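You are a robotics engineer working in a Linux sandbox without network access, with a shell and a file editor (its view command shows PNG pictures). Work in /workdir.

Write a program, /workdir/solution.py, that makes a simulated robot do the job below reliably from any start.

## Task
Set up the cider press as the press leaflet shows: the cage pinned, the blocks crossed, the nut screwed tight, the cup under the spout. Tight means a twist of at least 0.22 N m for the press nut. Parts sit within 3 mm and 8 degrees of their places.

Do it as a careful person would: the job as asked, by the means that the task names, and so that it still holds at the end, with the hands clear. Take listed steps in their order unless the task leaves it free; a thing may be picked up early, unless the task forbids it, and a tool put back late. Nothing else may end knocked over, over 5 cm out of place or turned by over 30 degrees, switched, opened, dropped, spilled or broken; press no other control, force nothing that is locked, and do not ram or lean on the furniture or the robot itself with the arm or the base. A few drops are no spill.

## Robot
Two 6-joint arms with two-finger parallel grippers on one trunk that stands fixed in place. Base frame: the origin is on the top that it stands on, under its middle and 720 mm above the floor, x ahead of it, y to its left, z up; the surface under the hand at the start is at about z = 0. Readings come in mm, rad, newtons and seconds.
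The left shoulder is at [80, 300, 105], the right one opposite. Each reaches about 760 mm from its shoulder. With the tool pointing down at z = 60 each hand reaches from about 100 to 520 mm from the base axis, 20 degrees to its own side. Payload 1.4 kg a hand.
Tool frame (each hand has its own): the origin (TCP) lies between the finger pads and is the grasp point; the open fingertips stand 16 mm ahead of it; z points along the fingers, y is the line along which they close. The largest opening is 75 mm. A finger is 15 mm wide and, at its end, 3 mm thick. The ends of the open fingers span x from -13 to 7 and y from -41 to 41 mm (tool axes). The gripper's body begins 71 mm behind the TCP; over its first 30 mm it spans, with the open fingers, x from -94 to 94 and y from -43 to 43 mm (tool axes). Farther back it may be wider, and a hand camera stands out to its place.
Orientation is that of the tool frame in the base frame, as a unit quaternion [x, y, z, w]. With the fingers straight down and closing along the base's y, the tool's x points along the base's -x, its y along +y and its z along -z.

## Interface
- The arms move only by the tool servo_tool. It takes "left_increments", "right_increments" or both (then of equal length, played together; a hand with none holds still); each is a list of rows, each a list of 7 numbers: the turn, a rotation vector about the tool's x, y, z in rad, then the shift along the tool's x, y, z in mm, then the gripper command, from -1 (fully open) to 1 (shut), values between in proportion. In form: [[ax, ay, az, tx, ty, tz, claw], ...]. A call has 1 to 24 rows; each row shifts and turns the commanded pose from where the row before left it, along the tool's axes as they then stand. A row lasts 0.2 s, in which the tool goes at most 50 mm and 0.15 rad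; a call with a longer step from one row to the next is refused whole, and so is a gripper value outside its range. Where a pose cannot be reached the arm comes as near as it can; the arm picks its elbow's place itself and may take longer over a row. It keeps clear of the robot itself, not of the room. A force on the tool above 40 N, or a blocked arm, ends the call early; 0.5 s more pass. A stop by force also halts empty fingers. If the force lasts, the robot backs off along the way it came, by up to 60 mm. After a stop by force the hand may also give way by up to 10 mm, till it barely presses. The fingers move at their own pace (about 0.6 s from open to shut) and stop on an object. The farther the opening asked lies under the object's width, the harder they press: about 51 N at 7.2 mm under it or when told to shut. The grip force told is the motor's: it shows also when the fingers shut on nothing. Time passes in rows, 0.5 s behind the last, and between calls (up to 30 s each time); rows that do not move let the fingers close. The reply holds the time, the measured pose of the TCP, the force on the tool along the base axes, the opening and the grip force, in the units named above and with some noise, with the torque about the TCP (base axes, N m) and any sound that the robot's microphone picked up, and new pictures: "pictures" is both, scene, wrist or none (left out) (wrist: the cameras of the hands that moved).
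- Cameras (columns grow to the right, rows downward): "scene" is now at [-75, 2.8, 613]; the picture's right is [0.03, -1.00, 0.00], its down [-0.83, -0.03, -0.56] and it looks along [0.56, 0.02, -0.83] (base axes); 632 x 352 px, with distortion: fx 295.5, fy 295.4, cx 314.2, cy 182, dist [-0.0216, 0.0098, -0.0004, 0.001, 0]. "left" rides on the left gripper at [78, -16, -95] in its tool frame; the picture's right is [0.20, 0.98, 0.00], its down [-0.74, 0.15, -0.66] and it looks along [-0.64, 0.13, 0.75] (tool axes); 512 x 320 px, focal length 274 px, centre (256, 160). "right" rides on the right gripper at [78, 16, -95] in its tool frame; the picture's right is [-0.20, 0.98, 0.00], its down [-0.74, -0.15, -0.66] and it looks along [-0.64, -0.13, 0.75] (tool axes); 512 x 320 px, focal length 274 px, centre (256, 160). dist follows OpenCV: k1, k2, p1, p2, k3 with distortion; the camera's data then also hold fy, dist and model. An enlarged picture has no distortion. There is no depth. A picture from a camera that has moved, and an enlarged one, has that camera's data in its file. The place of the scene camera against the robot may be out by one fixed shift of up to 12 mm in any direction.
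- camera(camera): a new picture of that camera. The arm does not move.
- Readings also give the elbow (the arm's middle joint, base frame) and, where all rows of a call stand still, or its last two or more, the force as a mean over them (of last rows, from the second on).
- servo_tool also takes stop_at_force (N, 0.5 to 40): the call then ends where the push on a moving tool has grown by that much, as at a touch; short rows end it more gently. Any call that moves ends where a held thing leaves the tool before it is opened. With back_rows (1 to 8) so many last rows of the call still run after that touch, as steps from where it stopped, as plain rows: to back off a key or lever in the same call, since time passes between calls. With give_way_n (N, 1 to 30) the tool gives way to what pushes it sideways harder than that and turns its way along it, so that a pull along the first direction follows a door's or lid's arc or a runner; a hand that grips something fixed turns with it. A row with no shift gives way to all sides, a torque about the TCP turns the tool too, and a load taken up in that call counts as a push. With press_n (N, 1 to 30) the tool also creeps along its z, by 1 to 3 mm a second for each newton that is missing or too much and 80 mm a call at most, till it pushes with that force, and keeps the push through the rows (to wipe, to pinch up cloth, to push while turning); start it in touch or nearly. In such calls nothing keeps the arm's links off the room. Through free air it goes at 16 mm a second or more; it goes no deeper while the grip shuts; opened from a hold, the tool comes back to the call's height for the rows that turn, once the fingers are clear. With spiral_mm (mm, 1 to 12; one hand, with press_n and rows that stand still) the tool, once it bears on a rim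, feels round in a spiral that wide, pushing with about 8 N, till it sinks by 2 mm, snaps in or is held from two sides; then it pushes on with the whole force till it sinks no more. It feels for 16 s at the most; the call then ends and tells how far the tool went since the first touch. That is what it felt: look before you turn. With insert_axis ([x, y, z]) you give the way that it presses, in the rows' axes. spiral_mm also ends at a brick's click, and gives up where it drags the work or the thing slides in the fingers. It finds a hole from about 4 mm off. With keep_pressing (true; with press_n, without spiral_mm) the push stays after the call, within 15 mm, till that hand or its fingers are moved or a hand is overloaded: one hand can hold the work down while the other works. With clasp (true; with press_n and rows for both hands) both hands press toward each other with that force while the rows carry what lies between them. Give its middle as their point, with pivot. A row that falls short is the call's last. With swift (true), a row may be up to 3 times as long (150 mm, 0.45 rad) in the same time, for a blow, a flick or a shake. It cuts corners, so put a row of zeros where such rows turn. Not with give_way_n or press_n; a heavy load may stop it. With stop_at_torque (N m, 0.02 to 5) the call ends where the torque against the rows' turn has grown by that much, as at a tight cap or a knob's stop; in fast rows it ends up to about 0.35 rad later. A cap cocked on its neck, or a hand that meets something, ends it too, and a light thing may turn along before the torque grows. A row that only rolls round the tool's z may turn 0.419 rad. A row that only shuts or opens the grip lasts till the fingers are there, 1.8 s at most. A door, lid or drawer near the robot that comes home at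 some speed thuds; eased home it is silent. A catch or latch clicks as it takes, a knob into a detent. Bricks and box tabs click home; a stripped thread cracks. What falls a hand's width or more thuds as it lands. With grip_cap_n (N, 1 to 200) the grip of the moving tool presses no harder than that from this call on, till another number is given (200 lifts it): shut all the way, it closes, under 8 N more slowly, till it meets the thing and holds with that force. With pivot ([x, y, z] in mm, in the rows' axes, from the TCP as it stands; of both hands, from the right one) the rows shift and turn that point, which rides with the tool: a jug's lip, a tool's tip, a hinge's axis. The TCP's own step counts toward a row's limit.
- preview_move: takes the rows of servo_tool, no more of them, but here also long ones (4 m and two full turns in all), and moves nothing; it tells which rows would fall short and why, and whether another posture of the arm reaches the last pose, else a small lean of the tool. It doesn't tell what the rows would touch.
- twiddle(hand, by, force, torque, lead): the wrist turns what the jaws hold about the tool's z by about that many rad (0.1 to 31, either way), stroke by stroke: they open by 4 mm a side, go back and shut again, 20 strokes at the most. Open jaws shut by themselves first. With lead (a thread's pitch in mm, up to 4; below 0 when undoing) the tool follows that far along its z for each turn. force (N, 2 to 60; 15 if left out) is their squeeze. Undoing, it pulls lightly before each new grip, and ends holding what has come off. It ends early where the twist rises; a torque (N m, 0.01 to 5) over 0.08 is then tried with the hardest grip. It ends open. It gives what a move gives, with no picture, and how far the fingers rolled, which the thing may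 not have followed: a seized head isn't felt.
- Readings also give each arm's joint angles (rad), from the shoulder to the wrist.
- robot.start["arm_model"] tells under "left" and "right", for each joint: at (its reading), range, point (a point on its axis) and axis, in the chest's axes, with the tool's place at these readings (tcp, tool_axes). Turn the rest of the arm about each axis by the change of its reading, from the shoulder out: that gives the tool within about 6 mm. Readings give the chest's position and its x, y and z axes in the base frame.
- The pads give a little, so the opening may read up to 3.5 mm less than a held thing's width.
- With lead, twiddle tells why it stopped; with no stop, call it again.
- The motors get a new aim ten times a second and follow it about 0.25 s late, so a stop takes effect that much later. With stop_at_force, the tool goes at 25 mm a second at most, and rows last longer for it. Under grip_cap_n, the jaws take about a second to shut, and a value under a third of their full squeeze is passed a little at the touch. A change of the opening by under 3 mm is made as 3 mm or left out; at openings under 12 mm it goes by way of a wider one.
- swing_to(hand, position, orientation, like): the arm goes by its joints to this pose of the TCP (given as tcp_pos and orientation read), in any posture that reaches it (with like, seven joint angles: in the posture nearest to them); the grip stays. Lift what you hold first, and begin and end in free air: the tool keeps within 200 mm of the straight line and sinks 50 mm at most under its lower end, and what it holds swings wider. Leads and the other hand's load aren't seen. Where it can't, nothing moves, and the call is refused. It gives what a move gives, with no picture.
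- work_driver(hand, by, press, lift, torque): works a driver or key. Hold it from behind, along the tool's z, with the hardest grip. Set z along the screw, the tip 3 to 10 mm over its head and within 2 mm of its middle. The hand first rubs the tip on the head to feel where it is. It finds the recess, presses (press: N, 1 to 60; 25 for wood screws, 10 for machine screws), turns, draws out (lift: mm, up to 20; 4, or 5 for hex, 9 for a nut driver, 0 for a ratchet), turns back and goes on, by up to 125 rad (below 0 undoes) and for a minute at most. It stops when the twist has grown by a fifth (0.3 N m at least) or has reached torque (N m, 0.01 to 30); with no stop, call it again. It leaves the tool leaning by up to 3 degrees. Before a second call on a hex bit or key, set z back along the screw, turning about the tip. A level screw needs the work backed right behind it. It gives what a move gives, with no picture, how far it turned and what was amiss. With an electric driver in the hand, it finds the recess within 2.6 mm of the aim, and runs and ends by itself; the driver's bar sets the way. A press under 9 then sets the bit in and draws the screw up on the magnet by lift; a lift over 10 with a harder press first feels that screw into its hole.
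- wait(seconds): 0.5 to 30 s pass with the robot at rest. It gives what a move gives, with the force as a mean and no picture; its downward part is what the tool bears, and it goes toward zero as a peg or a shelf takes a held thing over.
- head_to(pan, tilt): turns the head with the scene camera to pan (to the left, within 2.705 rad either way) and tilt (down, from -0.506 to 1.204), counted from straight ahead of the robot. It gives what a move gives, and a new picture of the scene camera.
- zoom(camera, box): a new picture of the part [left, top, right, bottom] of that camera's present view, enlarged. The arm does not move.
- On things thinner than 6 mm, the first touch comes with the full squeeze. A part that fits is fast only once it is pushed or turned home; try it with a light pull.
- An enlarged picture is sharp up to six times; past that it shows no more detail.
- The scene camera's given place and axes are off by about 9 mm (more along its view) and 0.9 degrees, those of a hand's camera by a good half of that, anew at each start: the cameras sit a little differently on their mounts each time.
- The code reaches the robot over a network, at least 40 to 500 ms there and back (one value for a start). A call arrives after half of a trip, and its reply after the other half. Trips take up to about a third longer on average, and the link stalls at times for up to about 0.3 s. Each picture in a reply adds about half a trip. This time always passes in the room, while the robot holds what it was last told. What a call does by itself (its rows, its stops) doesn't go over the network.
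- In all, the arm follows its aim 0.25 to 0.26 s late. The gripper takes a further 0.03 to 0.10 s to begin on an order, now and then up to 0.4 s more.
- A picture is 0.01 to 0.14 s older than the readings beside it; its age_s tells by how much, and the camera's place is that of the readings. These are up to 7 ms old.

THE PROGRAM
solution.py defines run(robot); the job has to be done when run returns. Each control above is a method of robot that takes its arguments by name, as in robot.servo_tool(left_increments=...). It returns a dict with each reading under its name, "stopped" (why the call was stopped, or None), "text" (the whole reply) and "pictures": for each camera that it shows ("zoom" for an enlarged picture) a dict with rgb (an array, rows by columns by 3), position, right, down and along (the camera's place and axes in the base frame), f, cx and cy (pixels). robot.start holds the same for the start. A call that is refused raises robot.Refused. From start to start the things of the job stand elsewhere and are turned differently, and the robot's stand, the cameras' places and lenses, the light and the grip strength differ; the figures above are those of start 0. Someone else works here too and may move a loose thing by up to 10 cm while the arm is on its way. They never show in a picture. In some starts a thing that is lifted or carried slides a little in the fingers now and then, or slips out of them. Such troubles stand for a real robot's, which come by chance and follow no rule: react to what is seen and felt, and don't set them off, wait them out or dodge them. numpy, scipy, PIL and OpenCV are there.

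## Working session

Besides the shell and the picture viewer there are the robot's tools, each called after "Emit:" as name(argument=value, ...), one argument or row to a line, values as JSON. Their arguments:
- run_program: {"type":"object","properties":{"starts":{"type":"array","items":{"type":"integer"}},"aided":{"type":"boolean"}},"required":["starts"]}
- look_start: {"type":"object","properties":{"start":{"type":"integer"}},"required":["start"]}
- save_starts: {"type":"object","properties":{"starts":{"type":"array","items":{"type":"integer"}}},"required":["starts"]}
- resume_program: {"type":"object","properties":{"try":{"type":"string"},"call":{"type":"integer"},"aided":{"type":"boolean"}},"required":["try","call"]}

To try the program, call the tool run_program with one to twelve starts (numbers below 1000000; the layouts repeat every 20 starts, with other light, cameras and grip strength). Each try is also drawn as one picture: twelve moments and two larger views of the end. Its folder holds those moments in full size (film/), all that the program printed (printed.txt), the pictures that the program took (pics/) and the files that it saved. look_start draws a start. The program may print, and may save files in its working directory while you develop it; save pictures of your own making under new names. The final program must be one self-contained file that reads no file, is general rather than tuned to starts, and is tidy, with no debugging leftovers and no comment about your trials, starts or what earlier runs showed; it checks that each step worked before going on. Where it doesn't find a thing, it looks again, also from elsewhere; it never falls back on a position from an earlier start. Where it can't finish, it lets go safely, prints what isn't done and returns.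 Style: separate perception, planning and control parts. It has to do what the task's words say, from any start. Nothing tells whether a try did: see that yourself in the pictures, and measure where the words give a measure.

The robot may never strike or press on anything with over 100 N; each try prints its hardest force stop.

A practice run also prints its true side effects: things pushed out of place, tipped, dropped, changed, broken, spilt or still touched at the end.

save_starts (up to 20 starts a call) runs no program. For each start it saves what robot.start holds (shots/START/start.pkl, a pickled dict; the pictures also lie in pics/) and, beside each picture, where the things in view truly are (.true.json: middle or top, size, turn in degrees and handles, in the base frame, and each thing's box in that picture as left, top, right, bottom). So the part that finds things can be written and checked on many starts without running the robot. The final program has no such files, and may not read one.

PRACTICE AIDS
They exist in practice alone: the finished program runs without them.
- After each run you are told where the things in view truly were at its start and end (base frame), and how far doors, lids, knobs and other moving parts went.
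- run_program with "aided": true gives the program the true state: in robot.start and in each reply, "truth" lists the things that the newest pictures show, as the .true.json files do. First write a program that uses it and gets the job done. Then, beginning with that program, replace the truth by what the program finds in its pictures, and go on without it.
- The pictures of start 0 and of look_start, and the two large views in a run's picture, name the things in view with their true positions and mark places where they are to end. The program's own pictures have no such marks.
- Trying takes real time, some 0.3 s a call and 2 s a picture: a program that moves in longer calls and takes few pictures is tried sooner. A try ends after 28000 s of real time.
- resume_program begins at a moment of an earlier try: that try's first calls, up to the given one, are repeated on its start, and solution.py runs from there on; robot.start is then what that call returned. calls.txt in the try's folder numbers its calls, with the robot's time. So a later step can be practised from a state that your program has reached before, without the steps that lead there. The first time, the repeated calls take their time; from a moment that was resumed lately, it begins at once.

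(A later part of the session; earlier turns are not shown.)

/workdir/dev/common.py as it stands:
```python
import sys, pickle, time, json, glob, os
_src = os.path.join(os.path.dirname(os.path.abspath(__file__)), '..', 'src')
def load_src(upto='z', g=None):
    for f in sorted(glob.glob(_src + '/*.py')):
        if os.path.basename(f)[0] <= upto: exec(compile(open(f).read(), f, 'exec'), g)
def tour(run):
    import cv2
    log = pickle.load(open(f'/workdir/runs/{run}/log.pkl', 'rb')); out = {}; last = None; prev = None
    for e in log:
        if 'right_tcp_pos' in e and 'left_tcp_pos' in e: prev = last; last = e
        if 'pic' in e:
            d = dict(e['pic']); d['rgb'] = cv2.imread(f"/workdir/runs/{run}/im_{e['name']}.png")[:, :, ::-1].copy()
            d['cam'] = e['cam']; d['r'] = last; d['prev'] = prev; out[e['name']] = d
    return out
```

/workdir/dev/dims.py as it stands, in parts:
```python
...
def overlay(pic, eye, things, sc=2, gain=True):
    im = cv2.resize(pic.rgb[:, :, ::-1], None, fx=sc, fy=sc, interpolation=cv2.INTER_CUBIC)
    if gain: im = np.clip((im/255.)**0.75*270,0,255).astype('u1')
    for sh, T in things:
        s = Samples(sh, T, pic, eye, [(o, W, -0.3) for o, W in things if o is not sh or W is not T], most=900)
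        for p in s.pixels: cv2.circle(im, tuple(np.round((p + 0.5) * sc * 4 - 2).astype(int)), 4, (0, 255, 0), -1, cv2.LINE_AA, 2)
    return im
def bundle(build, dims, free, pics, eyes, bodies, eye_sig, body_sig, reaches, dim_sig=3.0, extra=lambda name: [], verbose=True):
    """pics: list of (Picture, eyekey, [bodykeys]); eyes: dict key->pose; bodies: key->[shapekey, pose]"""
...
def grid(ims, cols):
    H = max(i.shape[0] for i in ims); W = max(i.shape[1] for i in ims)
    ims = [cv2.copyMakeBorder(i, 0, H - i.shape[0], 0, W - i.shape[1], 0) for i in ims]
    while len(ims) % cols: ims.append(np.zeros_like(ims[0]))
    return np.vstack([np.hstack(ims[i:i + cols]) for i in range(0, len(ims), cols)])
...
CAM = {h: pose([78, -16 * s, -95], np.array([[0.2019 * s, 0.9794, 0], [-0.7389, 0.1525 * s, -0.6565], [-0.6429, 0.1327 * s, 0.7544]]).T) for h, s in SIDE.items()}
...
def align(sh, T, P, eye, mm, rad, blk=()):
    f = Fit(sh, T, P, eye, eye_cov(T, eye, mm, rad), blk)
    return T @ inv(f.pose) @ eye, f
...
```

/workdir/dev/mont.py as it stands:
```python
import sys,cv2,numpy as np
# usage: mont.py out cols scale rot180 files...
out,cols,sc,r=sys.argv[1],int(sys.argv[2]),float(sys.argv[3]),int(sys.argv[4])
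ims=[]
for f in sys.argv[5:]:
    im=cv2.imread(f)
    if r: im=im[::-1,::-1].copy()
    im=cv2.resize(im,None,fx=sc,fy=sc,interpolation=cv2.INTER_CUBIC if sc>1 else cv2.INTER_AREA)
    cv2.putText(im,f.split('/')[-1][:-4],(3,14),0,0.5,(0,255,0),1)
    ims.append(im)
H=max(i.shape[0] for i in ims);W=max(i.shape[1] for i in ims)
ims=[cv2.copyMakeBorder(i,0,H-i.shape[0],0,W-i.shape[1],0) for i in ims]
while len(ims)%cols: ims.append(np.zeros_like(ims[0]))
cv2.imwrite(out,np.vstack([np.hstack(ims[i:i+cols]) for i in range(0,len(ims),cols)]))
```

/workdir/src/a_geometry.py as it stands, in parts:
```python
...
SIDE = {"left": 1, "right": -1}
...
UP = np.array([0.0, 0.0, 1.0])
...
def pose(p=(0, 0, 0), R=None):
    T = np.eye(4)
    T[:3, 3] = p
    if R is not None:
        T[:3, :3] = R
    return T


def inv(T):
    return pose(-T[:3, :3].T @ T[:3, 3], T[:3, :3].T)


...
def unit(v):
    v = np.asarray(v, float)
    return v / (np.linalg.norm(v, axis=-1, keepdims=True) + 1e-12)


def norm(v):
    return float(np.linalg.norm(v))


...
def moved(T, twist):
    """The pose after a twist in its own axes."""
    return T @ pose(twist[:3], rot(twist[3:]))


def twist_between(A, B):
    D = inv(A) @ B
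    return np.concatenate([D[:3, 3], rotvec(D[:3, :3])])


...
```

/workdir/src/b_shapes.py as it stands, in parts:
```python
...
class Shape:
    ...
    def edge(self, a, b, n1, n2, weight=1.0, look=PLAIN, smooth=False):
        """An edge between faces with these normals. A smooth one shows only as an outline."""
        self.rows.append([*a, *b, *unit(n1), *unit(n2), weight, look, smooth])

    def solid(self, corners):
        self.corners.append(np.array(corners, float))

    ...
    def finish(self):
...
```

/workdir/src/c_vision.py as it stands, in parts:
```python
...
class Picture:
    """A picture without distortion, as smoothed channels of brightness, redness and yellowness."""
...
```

View /workdir/tmp/m.png

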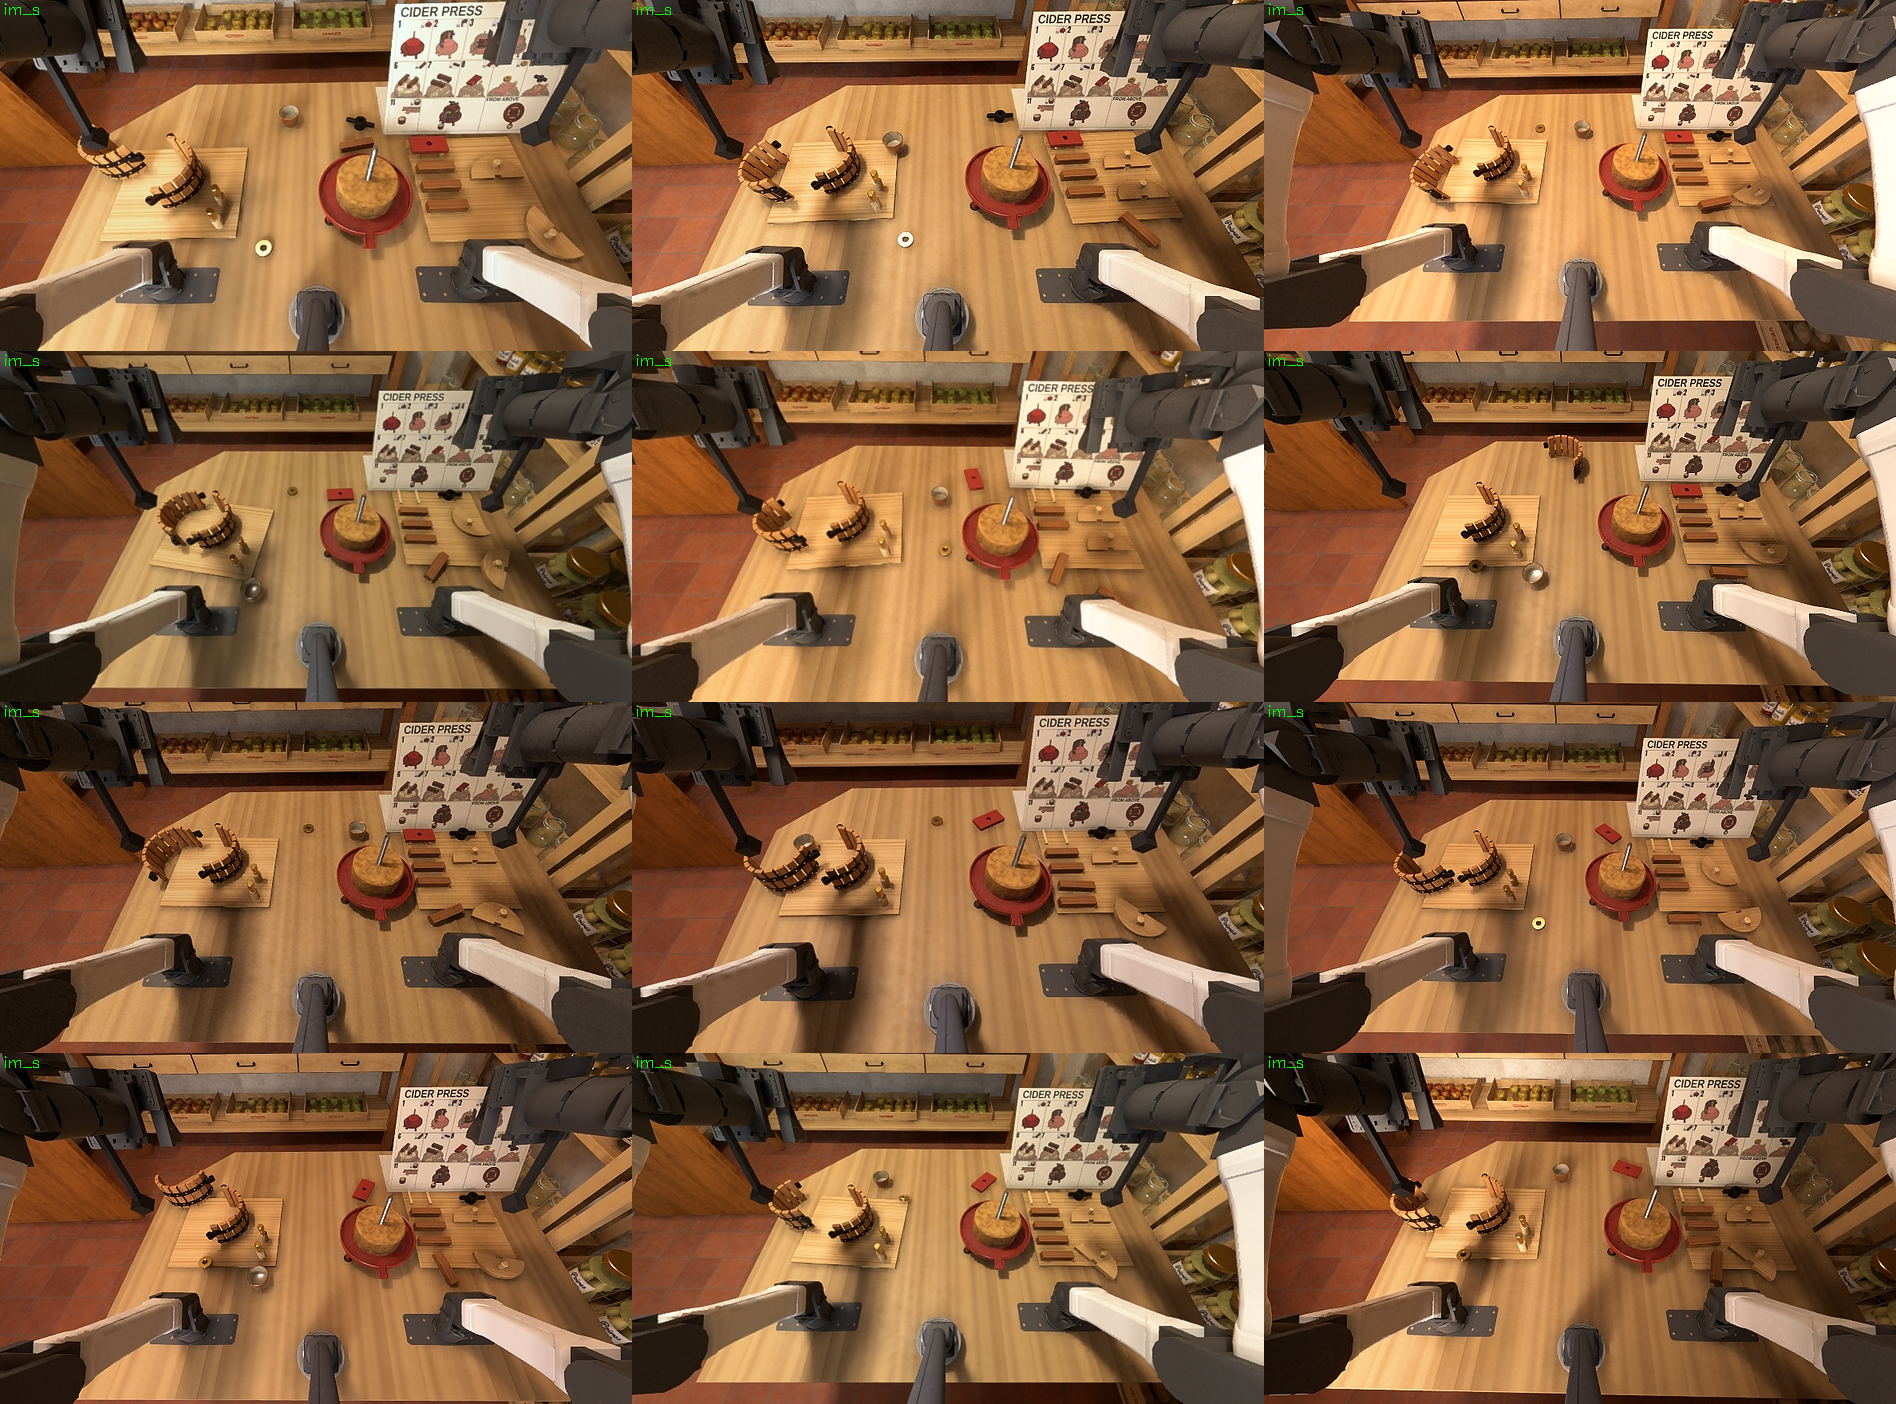

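```bash
cd /workdir; cat > dev/lag3.py <<'EOF'
from dims import *
def read_pose(r,h): return pose(r[h+'_tcp_pos'], Rotation.from_quat(r[h+'_orientation']).as_matrix())
for sid in (8,9,14):
    log=pickle.load(open(f'/workdir/runs/007_start{sid}/log.pkl','rb')); h='right' if sid%2 else 'left'
    L=[e for e in log if e['tag'].startswith('it')]
    E=np.array([np.linalg.norm(e['goal'][:3,3]-e[h+'_tcp_pos']) for e in L]).reshape(-1,6); print(sid,h); print(E.T.round(1))
    print(' rot', np.array([57.3*norm(twist_between(e['goal'],read_pose(e,h))[3:]) for e in L]).reshape(-1,6).mean(0))
for sid in (4,11,10):
    log=pickle.load(open(f'/workdir/runs/007_start{sid}/log.pkl','rb')); h='right' if sid%2 else 'left'
    L=[e for e in log if e['tag']]; print(sid,h); prev=L[0]; cmd=read_pose(prev,h)
    for e in L[1:]:
        for r in e['call'][1].get(h+'_increments',[]): cmd=moved(cmd,np.array(r[3:6]+r[:3]))
        if e['tag']!='z' or sid==11: print('  ',e['tag'],'d',(np.array(e[h+'_tcp_pos'])-prev[h+'_tcp_pos']).round(1),'lag',(cmd[:3,3]-e[h+'_tcp_pos']).round(1),'F',e[h+'_ft_force'],e['stopped'] or '','dt %.1f'%(e['clock']-prev['clock'])) if sid!=10 else None
        prev=e
EOF
cd dev; python lag3.py
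```

```text
8 left
[[1.1 4.6 1.5 2.3 0.9 3.3 0.6 2. ]
 [1.5 1.1 2.2 2.8 0.4 1.5 1.3 1.4]
 [1.2 0.6 1.  2.6 0.4 1.3 0.5 0.4]
 [0.8 0.6 1.4 1.5 0.6 1.1 0.5 0.2]
 [0.5 0.8 1.1 1.5 0.6 1.6 0.5 0.3]
 [0.9 0.4 0.7 0.5 0.6 1.4 0.5 0.3]]
 rot [0.32 0.31 0.3  0.29 0.28 0.3 ]
9 right
[[1.5 1.2 0.6 2.7 1.9 3.2 2.1 0.7]
 [0.7 0.6 0.7 0.9 0.8 1.7 0.8 1.4]
 [0.7 0.6 0.7 0.8 0.7 1.4 0.8 0.8]
 [0.7 0.3 0.5 0.2 1.2 0.6 0.6 0.7]
 [0.5 0.3 0.6 0.2 0.8 0.5 0.3 0.4]
 [0.7 0.2 1.3 0.2 0.7 0.4 0.3 0.4]]
 rot [0.43 0.28 0.28 0.3  0.26 0.26]
14 left
[[2.8 2.5 1.4 1.7 1.1 1.  0.8 2. ]
 [1.  1.8 1.  0.4 0.9 0.6 0.6 0.7]
 [1.9 0.4 0.7 0.4 0.9 0.7 2.4 0.7]
 [1.  0.4 0.4 0.7 0.9 0.6 1.8 1. ]
 [0.9 1.1 0.1 0.3 0.6 0.5 0.7 0.8]
 [0.8 1.4 0.1 0.3 1.4 0.8 0.6 0.8]]
 rot [0.45 0.2  0.21 0.24 0.22 0.21]
4 left
   up d [-0.3  1.1 31.5] lag [ 1.2 -1.6 -0.8] F [-1.6, 4.2, -6.7]  dt 1.8
   w d [-0.1 -0.1  0.3] lag [ 1.3 -1.5 -1.1] F [-0.7, 1.8, -1.7]  dt 1.5
   down d [  0.8  -1.  -16. ] lag [  0.3  -0.2 -15.1] F [-0.5, 0.9, -2.3] stopped in row 5 (left hand): the force on the tool changed by as much as was asked; the commanded pose now lies on the row's line, as far along as the tool got dt 1.6
   w d [0.1 0.  0.1] lag [  0.2  -0.2 -15.2] F [-0.3, 0.5, -1.6]  dt 1.6
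   up d [-0.4  0.2 32.3] lag [  0.6  -0.5 -17.5] F [-1.7, 3.3, -3.2]  dt 1.8
   w d [0.1 0.  0.1] lag [  0.5  -0.5 -17.6] F [-1.1, 1.3, -2.0]  dt 1.6
   down d [ 0.4 -0.4 -4.5] lag [ -0.    0.2 -43.1] F [0.3, -0.2, -0.4] stopped in row 3 (left hand): the force on the tool changed by as much as was asked; the commanded pose now lies on the row's line, as far along as the tool got dt 1.1
   w d [0.1 0.  0. ] lag [ -0.1   0.2 -43.1] F [0.7, 0.9, -0.3]  dt 1.6
   up d [ 0.5  0.8 31.7] lag [ -0.5  -0.8 -44.8] F [-1.2, 2.8, -3.3]  dt 1.8
   w d [0.1 0.  0.1] lag [ -0.6  -0.8 -44.9] F [-1.3, 1.4, -0.7]  dt 1.6
   down d [ 0.3 -0.3 -2.3] lag [ -1.1  -0.1 -72.6] F [-0.3, 1.5, -1.4] stopped in row 2 (left hand): the force on the tool changed by as much as was asked; the commanded pose now lies on the row's line, as far along as the tool got dt 1.0
   w d [-0.5 -0.5  1.5] lag [ -0.6   0.4 -74.1] F [-0.9, 1.1, -1.3]  dt 1.6
   rnd d [6.2 0.6 7.9] lag [  0.4  -0.1 -74.4] F [-1.2, 1.6, -2.6]  dt 0.8
   dither d [ 0.5 -0.2  0.4] lag [ -0.1   0.1 -74.8] F [0.7, -0.1, -0.3]  dt 2.0
   rnd d [-6.3  1.  -3.7] lag [ -0.6   0.9 -73. ] F [1.6, -3.3, 2.3]  dt 0.7
   dither d [-0.5  0.5  2. ] lag [ -0.1   0.4 -75. ] F [0.2, -1.2, 1.8]  dt 2.0
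   rnd d [ 4.2 -5.   5.8] lag [  0.6   0.1 -74.9] F [-1.2, 3.8, -3.6]  dt 0.8
   dither d [0.8 0.2 0.2] lag [ -0.2  -0.1 -75.1] F [-1.2, 0.3, 0.4]  dt 2.0
   rnd d [-0.3  4.9 -2.7] lag [  0.8   1.5 -72.8] F [3.1, -4.9, 5.5]  dt 0.8
   dither d [0.5 0.7 1.2] lag [  0.3   0.8 -74. ] F [-0.1, 0.4, 0.1]  dt 2.0
   rnd d [-0.6  4.3  9.4] lag [ -0.1   1.1 -75.6] F [1.8, -1.8, 2.6]  dt 0.8
   dither d [ 0.2  0.6 -1.6] lag [ -0.3   0.5 -74. ] F [0.6, -0.3, -1.1]  dt 2.0
   rnd d [-2.   5.   2.7] lag [ -0.4   3.  -69.8] F [-0.4, -0.2, -0.3]  dt 0.8
   dither d [-0.4  2.2  4.5] lag [  0.    0.8 -74.3] F [0.6, -0.5, 0.6]  dt 2.0
11 right
   z d [0.1 0.3 4.5] lag [-0.1 -0.3  0.5] F [1.6, -1.7, 0.9]  dt 1.0
   z d [0.3 0.1 5.2] lag [-0.4 -0.4  0.3] F [-0.6, -0.4, -0.9]  dt 1.0
   z d [-0.4 -0.4  4.9] lag [0.1 0.  0.4] F [-1.3, -1.0, -2.4]  dt 1.0
   z d [-0.4 -0.2 -4.9] lag [0.4 0.2 0.3] F [0.1, -0.4, 1.3]  dt 1.0
   z d [-0.2 -0.7 -5. ] lag [0.6 0.9 0.3] F [-0.4, 0.1, 2.2]  dt 1.0
   z d [ 0.2  0.8 -4.4] lag [ 0.4  0.1 -0.3] F [1.7, -0.4, 1.4]  dt 0.9
   z d [1.  0.1 3.7] lag [-0.6  0.   1. ] F [-1.0, 0.4, -5.2]  dt 1.0
   z d [-0.4  0.3  6. ] lag [-0.1 -0.3 -0. ] F [-1.1, -0.8, -2.4]  dt 1.0
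   z d [0.3 0.1 4.7] lag [-0.4 -0.4  0.3] F [0.2, -0.6, -1.0]  dt 1.0
   z d [-0.4 -0.6 -5. ] lag [-0.   0.2  0.3] F [1.7, 2.1, 5.6]  dt 1.0
   z d [ 0.   0.7 -4.7] lag [-0.  -0.5 -0. ] F [0.9, -0.3, 1.4]  dt 1.0
   z d [-0.6 -0.1 -5.1] lag [ 0.6 -0.4  0.1] F [1.8, 0.6, 1.3]  dt 0.9
   z d [1.4 0.3 4.8] lag [-0.8 -0.7  0.3] F [-0.4, 1.0, -2.0]  dt 1.0
   z d [-0.9 -0.3  4.6] lag [ 0.1 -0.4  0.7] F [-1.3, -1.6, -2.9]  dt 1.0
   z d [ 0.1 -0.1  4.9] lag [ 0.  -0.3  0.8] F [-0.3, 0.0, -1.3]  dt 1.0
   z d [-0.1  0.2 -4.5] lag [ 0.1 -0.5  0.3] F [1.0, 0.2, 0.6]  dt 1.0
   z d [-0.1 -0.5 -5. ] lag [0.2 0.1 0.3] F [0.4, -0.3, 0.8]  dt 1.0
   z d [-0.3  0.3 -5. ] lag [ 0.5 -0.2  0.3] F [1.1, -0.6, 2.1]  dt 0.9
   up d [ 1.2 -0.8 29.6] lag [-0.7  0.5  0.7] F [-1.6, -0.6, -3.8]  dt 1.8
   w d [0.  0.1 0.1] lag [-0.7  0.4  0.6] F [-0.4, -0.5, -1.0]  dt 1.6
   down d [ -0.7   1.  -29.6] lag [-0.2 -0.6  0.2] F [1.1, 0.0, 1.1]  dt 1.8
   w d [ 0.  -0.1  0. ] lag [-0.2 -0.5  0.2] F [0.7, -0.3, 1.7]  dt 1.5
   up d [ 0.6  0.1 30.1] lag [-0.8 -0.7  0.1] F [-1.0, -0.4, -2.6]  dt 1.8
   w d [0.  0.  0.1] lag [-0.8 -0.7 -0. ] F [-0.4, -0.6, -0.9]  dt 1.6
   down d [ -0.8  -1.1 -29.8] lag [-0.3  0.3 -0.2] F [1.3, 3.1, 5.5]  dt 1.8
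   w d [ 0.  -0.1 -0.4] lag [-0.3  0.4  0.2] F [0.5, 0.4, 1.2]  dt 1.6
   up d [ 0.9  0.7 29.4] lag [-1.2 -0.4  0.8] F [-1.2, -0.8, -2.1]  dt 1.8
   w d [0. 0. 0.] lag [-1.2 -0.4  0.8] F [-0.7, -0.9, -1.6]  dt 1.5
   down d [ -1.1   0.1 -29.5] lag [-0.3 -0.5  0.3] F [2.4, 0.9, 4.0]  dt 1.8
   w d [ 0.1 -0.3 -0.1] lag [-0.4 -0.2  0.4] F [1.0, 1.0, 2.3]  dt 1.6
   rnd d [-4.1  1.   2.2] lag [-2.3 -1.2 -0.2] F [0.6, -0.9, 0.9]  dt 0.8
   dither d [-1.2 -0.8 -0.7] lag [-1.1 -0.4  0.5] F [0.7, 0.5, 0.0]  dt 1.9
   rnd d [-7.1 -5.5  5.5] lag [-1.5 -0.6  1.9] F [-0.5, -0.5, -4.9]  dt 0.8
   dither d [-0.7 -0.6  1.5] lag [-0.8 -0.   0.4] F [-0.1, 0.2, 0.1]  dt 2.0
   rnd d [-6.  -5.1  5.9] lag [-1.6 -0.9  1.7] F [0.7, 3.0, 1.7]  dt 0.8
   dither d [-0.1 -0.7  1.4] lag [-1.5 -0.2  0.3] F [0.8, 0.2, 1.5]  dt 2.0
   rnd d [ 1.2 -2.   0. ] lag [-0.7 -0.3  0.4] F [0.2, 0.2, 0.6]  dt 0.8
   dither d [ 0.1 -0.4  0. ] lag [-0.8  0.1  0.4] F [-0.6, 0.6, 0.3]  dt 2.0
   rnd d [ 2.3 -4.  -5.4] lag [-0.5  0.6 -0. ] F [0.1, 1.6, 1.8]  dt 0.7
   dither d [ 0.   0.4 -0.5] lag [-0.5  0.2  0.5] F [-0.9, 0.3, -0.1]  dt 2.0
   rnd d [ 3.4  1.9 -1.2] lag [0.7 1.  1.9] F [-1.3, -0.4, -4.5]  dt 0.8
   dither d [1.2 0.8 1.4] lag [-0.5  0.2  0.5] F [0.1, -0.1, 0.3]  dt 2.0
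10 left
```

```bash
cd /workdir
python dev/mont.py tmp/m.png 4 0.95 0 runs/007_start1/im_r{0,1,2,3}.png runs/007_start1/im_l{0,1,2,3}.png runs/007_start9/im_r{0,1,2,3}.png runs/007_start13/im_l{0,1,2,3}.png
```

```text
(no output)
```

View /workdir/tmp/m.png

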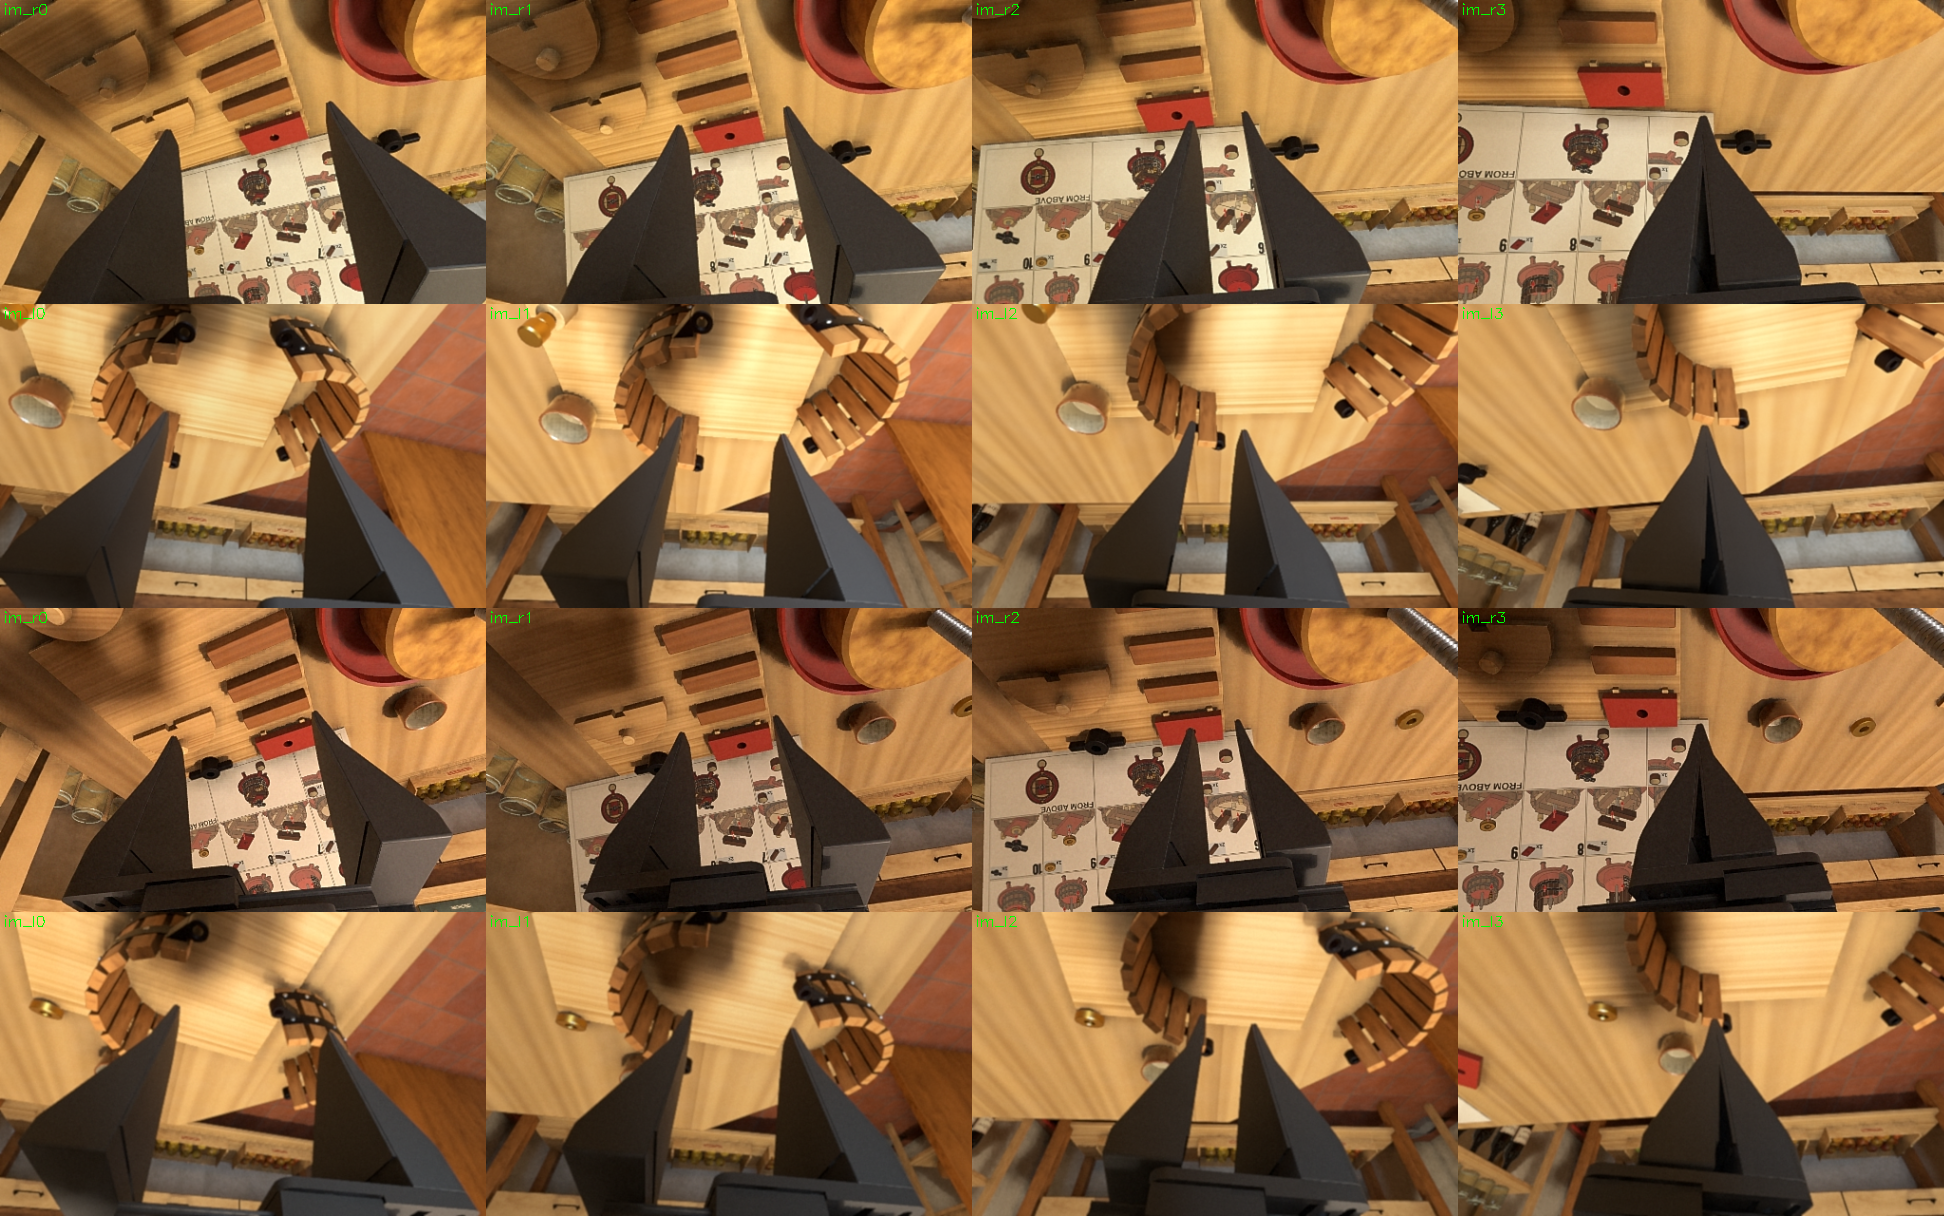

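```bash
cd /workdir; cat > dev/fing.py <<'EOF'
from dims import *
def read_pose(r,h): return pose(r[h+'_tcp_pos'], Rotation.from_quat(r[h+'_orientation']).as_matrix())
ZS=[16,8,-2,-12,-24,-36,-46]
D={}
for i,(xf,yi,yo,xb) in enumerate([(7,0,3,-4),(7.5,0,4,-12),(7.5,0,5.5,-22),(7.5,0,8,-32),(7.5,0.7,15,-43),(7.5,1.4,23,-56),(7.5,2,29,-72)]):
    D.update({f'xf{i}':xf,f'yi{i}':yi,f'yo{i}':yo,f'xb{i}':xb,f'yb{i}':yi})
D['zt']=16
def finger(d,sg):
    s=Shape()
    R=[np.array([[d[f'xf{i}'],sg*d[f'yi{i}'],z],[d[f'xf{i}'],sg*d[f'yo{i}'],z],[d[f'xb{i}'],sg*d[f'yo{i}'],z],[d[f'xb{i}'],sg*d[f'yb{i}'],z]]) for i,z in enumerate([d['zt']]+ZS[1:])]
    for n,(A,B) in enumerate(zip(R,R[1:])):
        N=[unit(np.cross(B[k]-A[(k+1)%4],B[(k+1)%4]-A[k]))*-sg for k in range(4)]
        c=(A.mean(0)+B.mean(0))/2
        N=[v*np.sign(v@((A[k]+B[(k+1)%4])/2-c)) for k,v in enumerate(N)]
        for k in range(4):
            s.edge(A[k],B[k],N[k-1],N[k],1,DARK,True)
            if n==0: s.edge(A[k],A[(k+1)%4],N[k],UP,2,DARK,True)
        s.solid(np.vstack([A,B]))
    return s.finish()
def bf(d): return {1:finger(d,1),-1:finger(d,-1)}
if __name__=='__main__':
  pics=[];eyes={};bodies={}
  for sid in (0,1,4,6,7,8,9,10,11,12,13,14):
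    t=tour(f'007_start{sid}')
    for h in SIDE:
        M=[]
        for i in range(4):
            e=t[h[0]+str(i)]; P=Picture(e,h); M.append(inv(read_pose(e['r'],h))@P.told); g=e['r'][h+'_finger_gap']
            if i<3:
              for sg in (1,-1): bodies[(sid,h,i,sg)]=[sg,pose([0,sg*g/2,0])]
              pics.append((P,(sid,h),[(sid,h,i,1),(sid,h,i,-1)]))
        eyes[(sid,h)]=M[1]; print(sid,h,twist_between(CAM[h],M[1])*[1,1,1,57.3,57.3,57.3],P.f,g)
  e0=dict(eyes); sh=bf(D)
  for P,e,bs in pics[::3]:
    both=Shape(); 
    for b in bs:
        f=sh[bodies[b][0]]; off=bodies[b][1][:3,3]
        for k in range(len(f.a)): both.edge(f.a[k]+off,f.b[k]+off,f.n1[k],f.n2[k],f.weight[k],DARK,True)
        for c in f.corners: both.solid(c+off)
    eyes[e],f=align(both.finish(),np.eye(4),P,eyes[e],3,0.007)
  import dims
  # bodies are fixed: give them no freedom
  def fixed_bundle():
      bundle(bf,D,[k for k in D if k not in()],pics,eyes,bodies,lambda k:[3]*3+[0.007]*3,lambda k:[1e-4]*6,[3,2,1.5,1,1],dim_sig=2,verbose=False)
  fixed_bundle()
  for i in range(7): print(ZS[i],[round(D[f'{k}{i}'],2) for k in ('xf','yi','yo','xb','yb')])
  print(D['zt']); T=np.array([twist_between(e0[k]@np.eye(4),eyes[k]) for k in eyes])*[1,1,1,57.3,57.3,57.3]; print(T.mean(0),T.std(0))
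  print('in tool', np.mean([eyes[k][:3,3]-e0[k][:3,3] for k in eyes],0))
  pickle.dump((D,eyes,e0),open('/workdir/tmp/fing.pkl','wb'))
  sh=bf(D); cv2.imwrite('/workdir/tmp/m.png',grid([overlay(P,eyes[e],[(sh[bodies[b][0]],bodies[b][1]) for b in bs])[150:,100:950] for P,e,bs in (pics[6],pics[10],pics[38],pics[61])],2))
EOF
cd dev; time python fing.py
```

```text
0 left [-0.57  0.6   0.54  0.06  0.1   0.07] 274.1 0.0
0 right [-1.18  0.23  0.67 -0.07 -0.02  0.11] 274.1 0.0
1 left [-0.62  0.11  1.04 -0.15  0.07 -0.03] 274.1 0.0
1 right [-1.02  0.11  0.64 -0.09 -0.01  0.08] 274.1 0.0
4 left [-0.54 -0.38 -0.41 -0.1   0.1  -0.21] 274.1 0.0
4 right [ 0.73 -0.77 -0.71 -0.19  0.03 -0.07] 274.1 0.0
6 left [ 0.68 -0.34 -0.11  0.01  0.05 -0.08] 274.1 0.0
6 right [ 1.42 -0.16  0.41  0.02  0.04  0.02] 274.1 0.0
7 left [ 0.23  0.31  0.83 -0.05  0.01 -0.12] 274.1 0.0
7 right [ 0.16  0.49  0.94  0.05  0.03 -0.  ] 274.1 0.0
8 left [-1.02 -0.38  0.46 -0.03  0.02  0.15] 274.1 0.0
8 right [-0.04 -0.21 -0.29 -0.03  0.02 -0.02] 274.1 0.0
9 left [-0.54  0.49  0.73  0.05  0.11 -0.17] 274.1 0.0
9 right [-1.04  0.2   0.44  0.07  0.   -0.13] 274.1 0.0
10 left [ 0.34  0.62  0.79 -0.04  0.07 -0.04] 274.1 0.0
10 right [-0.4   0.82  1.09 -0.06  0.02  0.1 ] 274.1 0.0
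11 left [ 0.15 -0.63 -0.58 -0.01 -0.01 -0.06] 274.1 0.0
11 right [ 1.13 -0.59 -0.21  0.08 -0.05 -0.05] 274.1 0.0
12 left [ 0.49  0.34  0.31 -0.01  0.06 -0.07] 274.1 0.0
12 right [ 0.89  0.1   0.79 -0.08 -0.01  0.  ] 274.1 0.0
13 left [-1.36  0.52  0.58 -0.06  0.15  0.02] 274.1 0.0
13 right [-1.16 -0.05  0.27  0.05  0.02  0.2 ] 274.1 0.0
14 left [ 0.71 -0.27 -0.19  0.05  0.14 -0.14] 274.1 0.0
14 right [ 1.31 -0.65 -0.51 -0.11 -0.06  0.06] 274.1 0.0
16 [np.float64(7.03), np.float64(0.31), np.float64(2.84), np.float64(-3.69), np.float64(0.3)]
8 [np.float64(7.45), np.float64(0.17), np.float64(5.16), np.float64(-16.0), np.float64(0.2)]
-2 [np.float64(7.26), np.float64(0.85), np.float64(6.88), np.float64(-25.35), np.float64(0.85)]
-12 [np.float64(7.89), np.float64(1.46), np.float64(9.69), np.float64(-34.27), np.float64(1.39)]
-24 [np.float64(7.63), np.float64(2.15), np.float64(15.15), np.float64(-45.21), np.float64(2.15)]
-36 [np.float64(8.01), np.float64(2.81), np.float64(19.46), np.float64(-56.1), np.float64(2.88)]
-46 [np.float64(8.91), np.float64(3.46), np.float64(34.53), np.float64(-71.59), np.float64(3.98)]
22.12972639355917
[-0.79 -4.7   4.34  0.27  0.05 -0.02] [3.41 3.3  4.99 0.24 0.27 0.31]
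in tool [ 0.6  -0.7   6.35]
real	0m29.987s
user	0m52.446s
sys	0m0.630s
```

View /workdir/tmp/m.png

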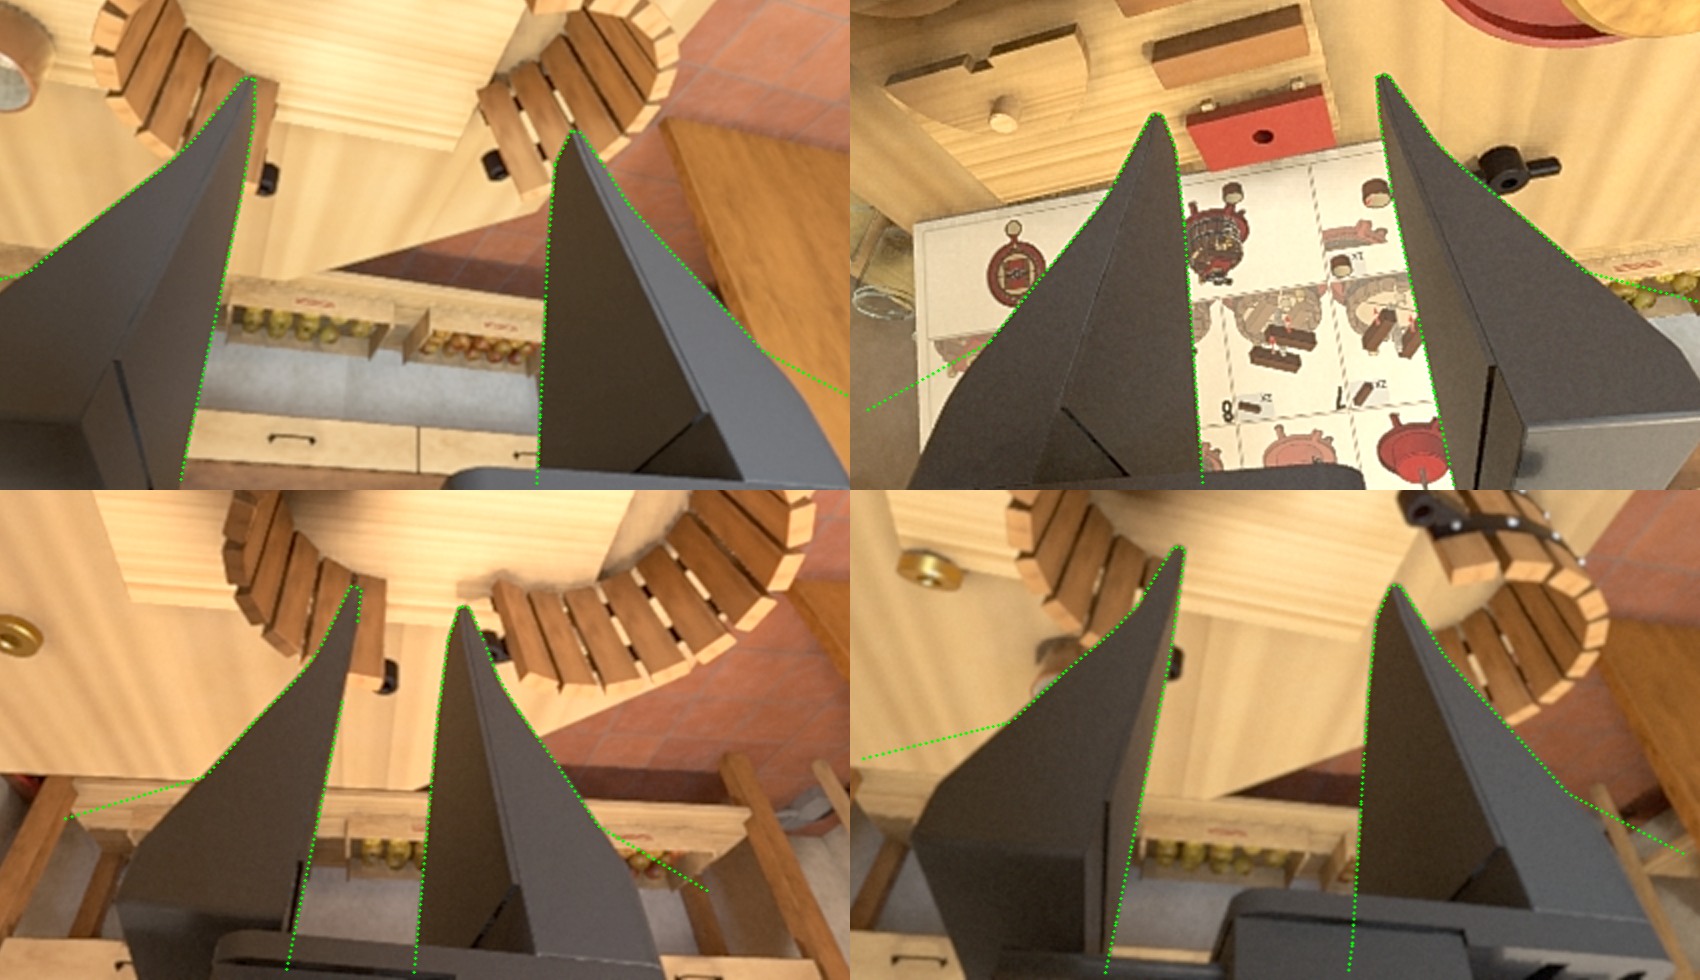

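```bash
cd /workdir; python - <<'EOF'
s=open('dev/fing.py').read()
a=s.index('ZS=['); b=s.index('def finger')
s=s[:a]+'''ZS=[16,2,-14,-32,-46]
D={}
for i,(xf,yi,yo,xb) in enumerate([(6.6,0.3,2.8,-4),(7,0.2,5.1,-16.3),(7.1,1.1,7.8,-30.5),(7.2,2.2,15.5,-47.5),(7.3,3,21,-61)]):
    D.update({f'xf{i}':xf,f'yi{i}':yi,f'yo{i}':yo,f'xb{i}':xb,f'yb{i}':yi,f'z{i}':ZS[i]})
'''+s[b:]
s=s.replace("enumerate([d['zt']]+ZS[1:])","enumerate([d[f'z{j}'] for j in range(5)])").replace("[k for k in D if k not in()]","[k for k in D if k not in('z0','z4','z3')]")
s=s.replace("for i in range(7): print(ZS[i],[round(D[f'{k}{i}'],2) for k in ('xf','yi','yo','xb','yb')])","for i in range(5): print([round(float(D[f'{k}{i}']),2) for k in ('z','xf','yi','yo','xb','yb')])").replace("print(D['zt']); ","")
s=s.replace("; print(sid,h,twist_between(CAM[h],M[1])*[1,1,1,57.3,57.3,57.3],P.f,g)","")
s=s.replace("[3,2,1.5,1,1]","[3,2,1.5,1.5,1,1,1]")
s=s.replace("  pickle.dump((D,eyes,e0)","  print(np.array([eyes[k][:3,3]-e0[k][:3,3] for k in eyes]).T.round(1))\n  pickle.dump((D,eyes,e0)")
open('dev/fing.py','w').write(s)
EOF
cd dev; time python fing.py
```

```text
[16.0, 6.58, 0.28, 2.83, -4.08, 0.26]
[2.44, 6.89, 0.13, 5.04, -16.35, 0.22]
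[-11.77, 6.96, 1.04, 7.53, -29.57, 1.08]
[-32.0, 7.07, 2.22, 15.81, -48.23, 2.35]
[-46.0, 6.85, 2.98, 21.81, -61.01, 3.22]
[-0.82 -0.02  0.19  0.42  0.07 -0.01] [3.41 3.41 5.   0.26 0.28 0.36]
in tool [-0.19 -0.72  0.16]
[[-1.5  0.  -0.8 -4.3 -3.  -4.3 -5.3 -2.8  3.3  2.  -3.1  4.6  0.3  5.8  8.1  6.  -1.3 -1.8  1.4 -3.6 -5.9  3.2 -1.  -0.6]
 [-5.9  0.9 -1.4 -1.7  8.2  1.  -0.2 -8.1 -0.7  1.1 -3.9  1.3  1.   0.8 -4.6 -1.3  3.8 -3.8 -3.4 -3.5 -3.4  5.2 -2.7  4. ]
 [-7.2 -0.4  2.9  5.3  4.3 -1.9 11.7  2.9 -3.8  2.9  0.  -5.6  2.2 -8.8 -2.5  2.3 -1.3 -4.4  6.6 -4.1 -1.1  0.1  4.9 -1.2]]
real	0m37.440s
user	1m7.571s
sys	0m0.519s
```

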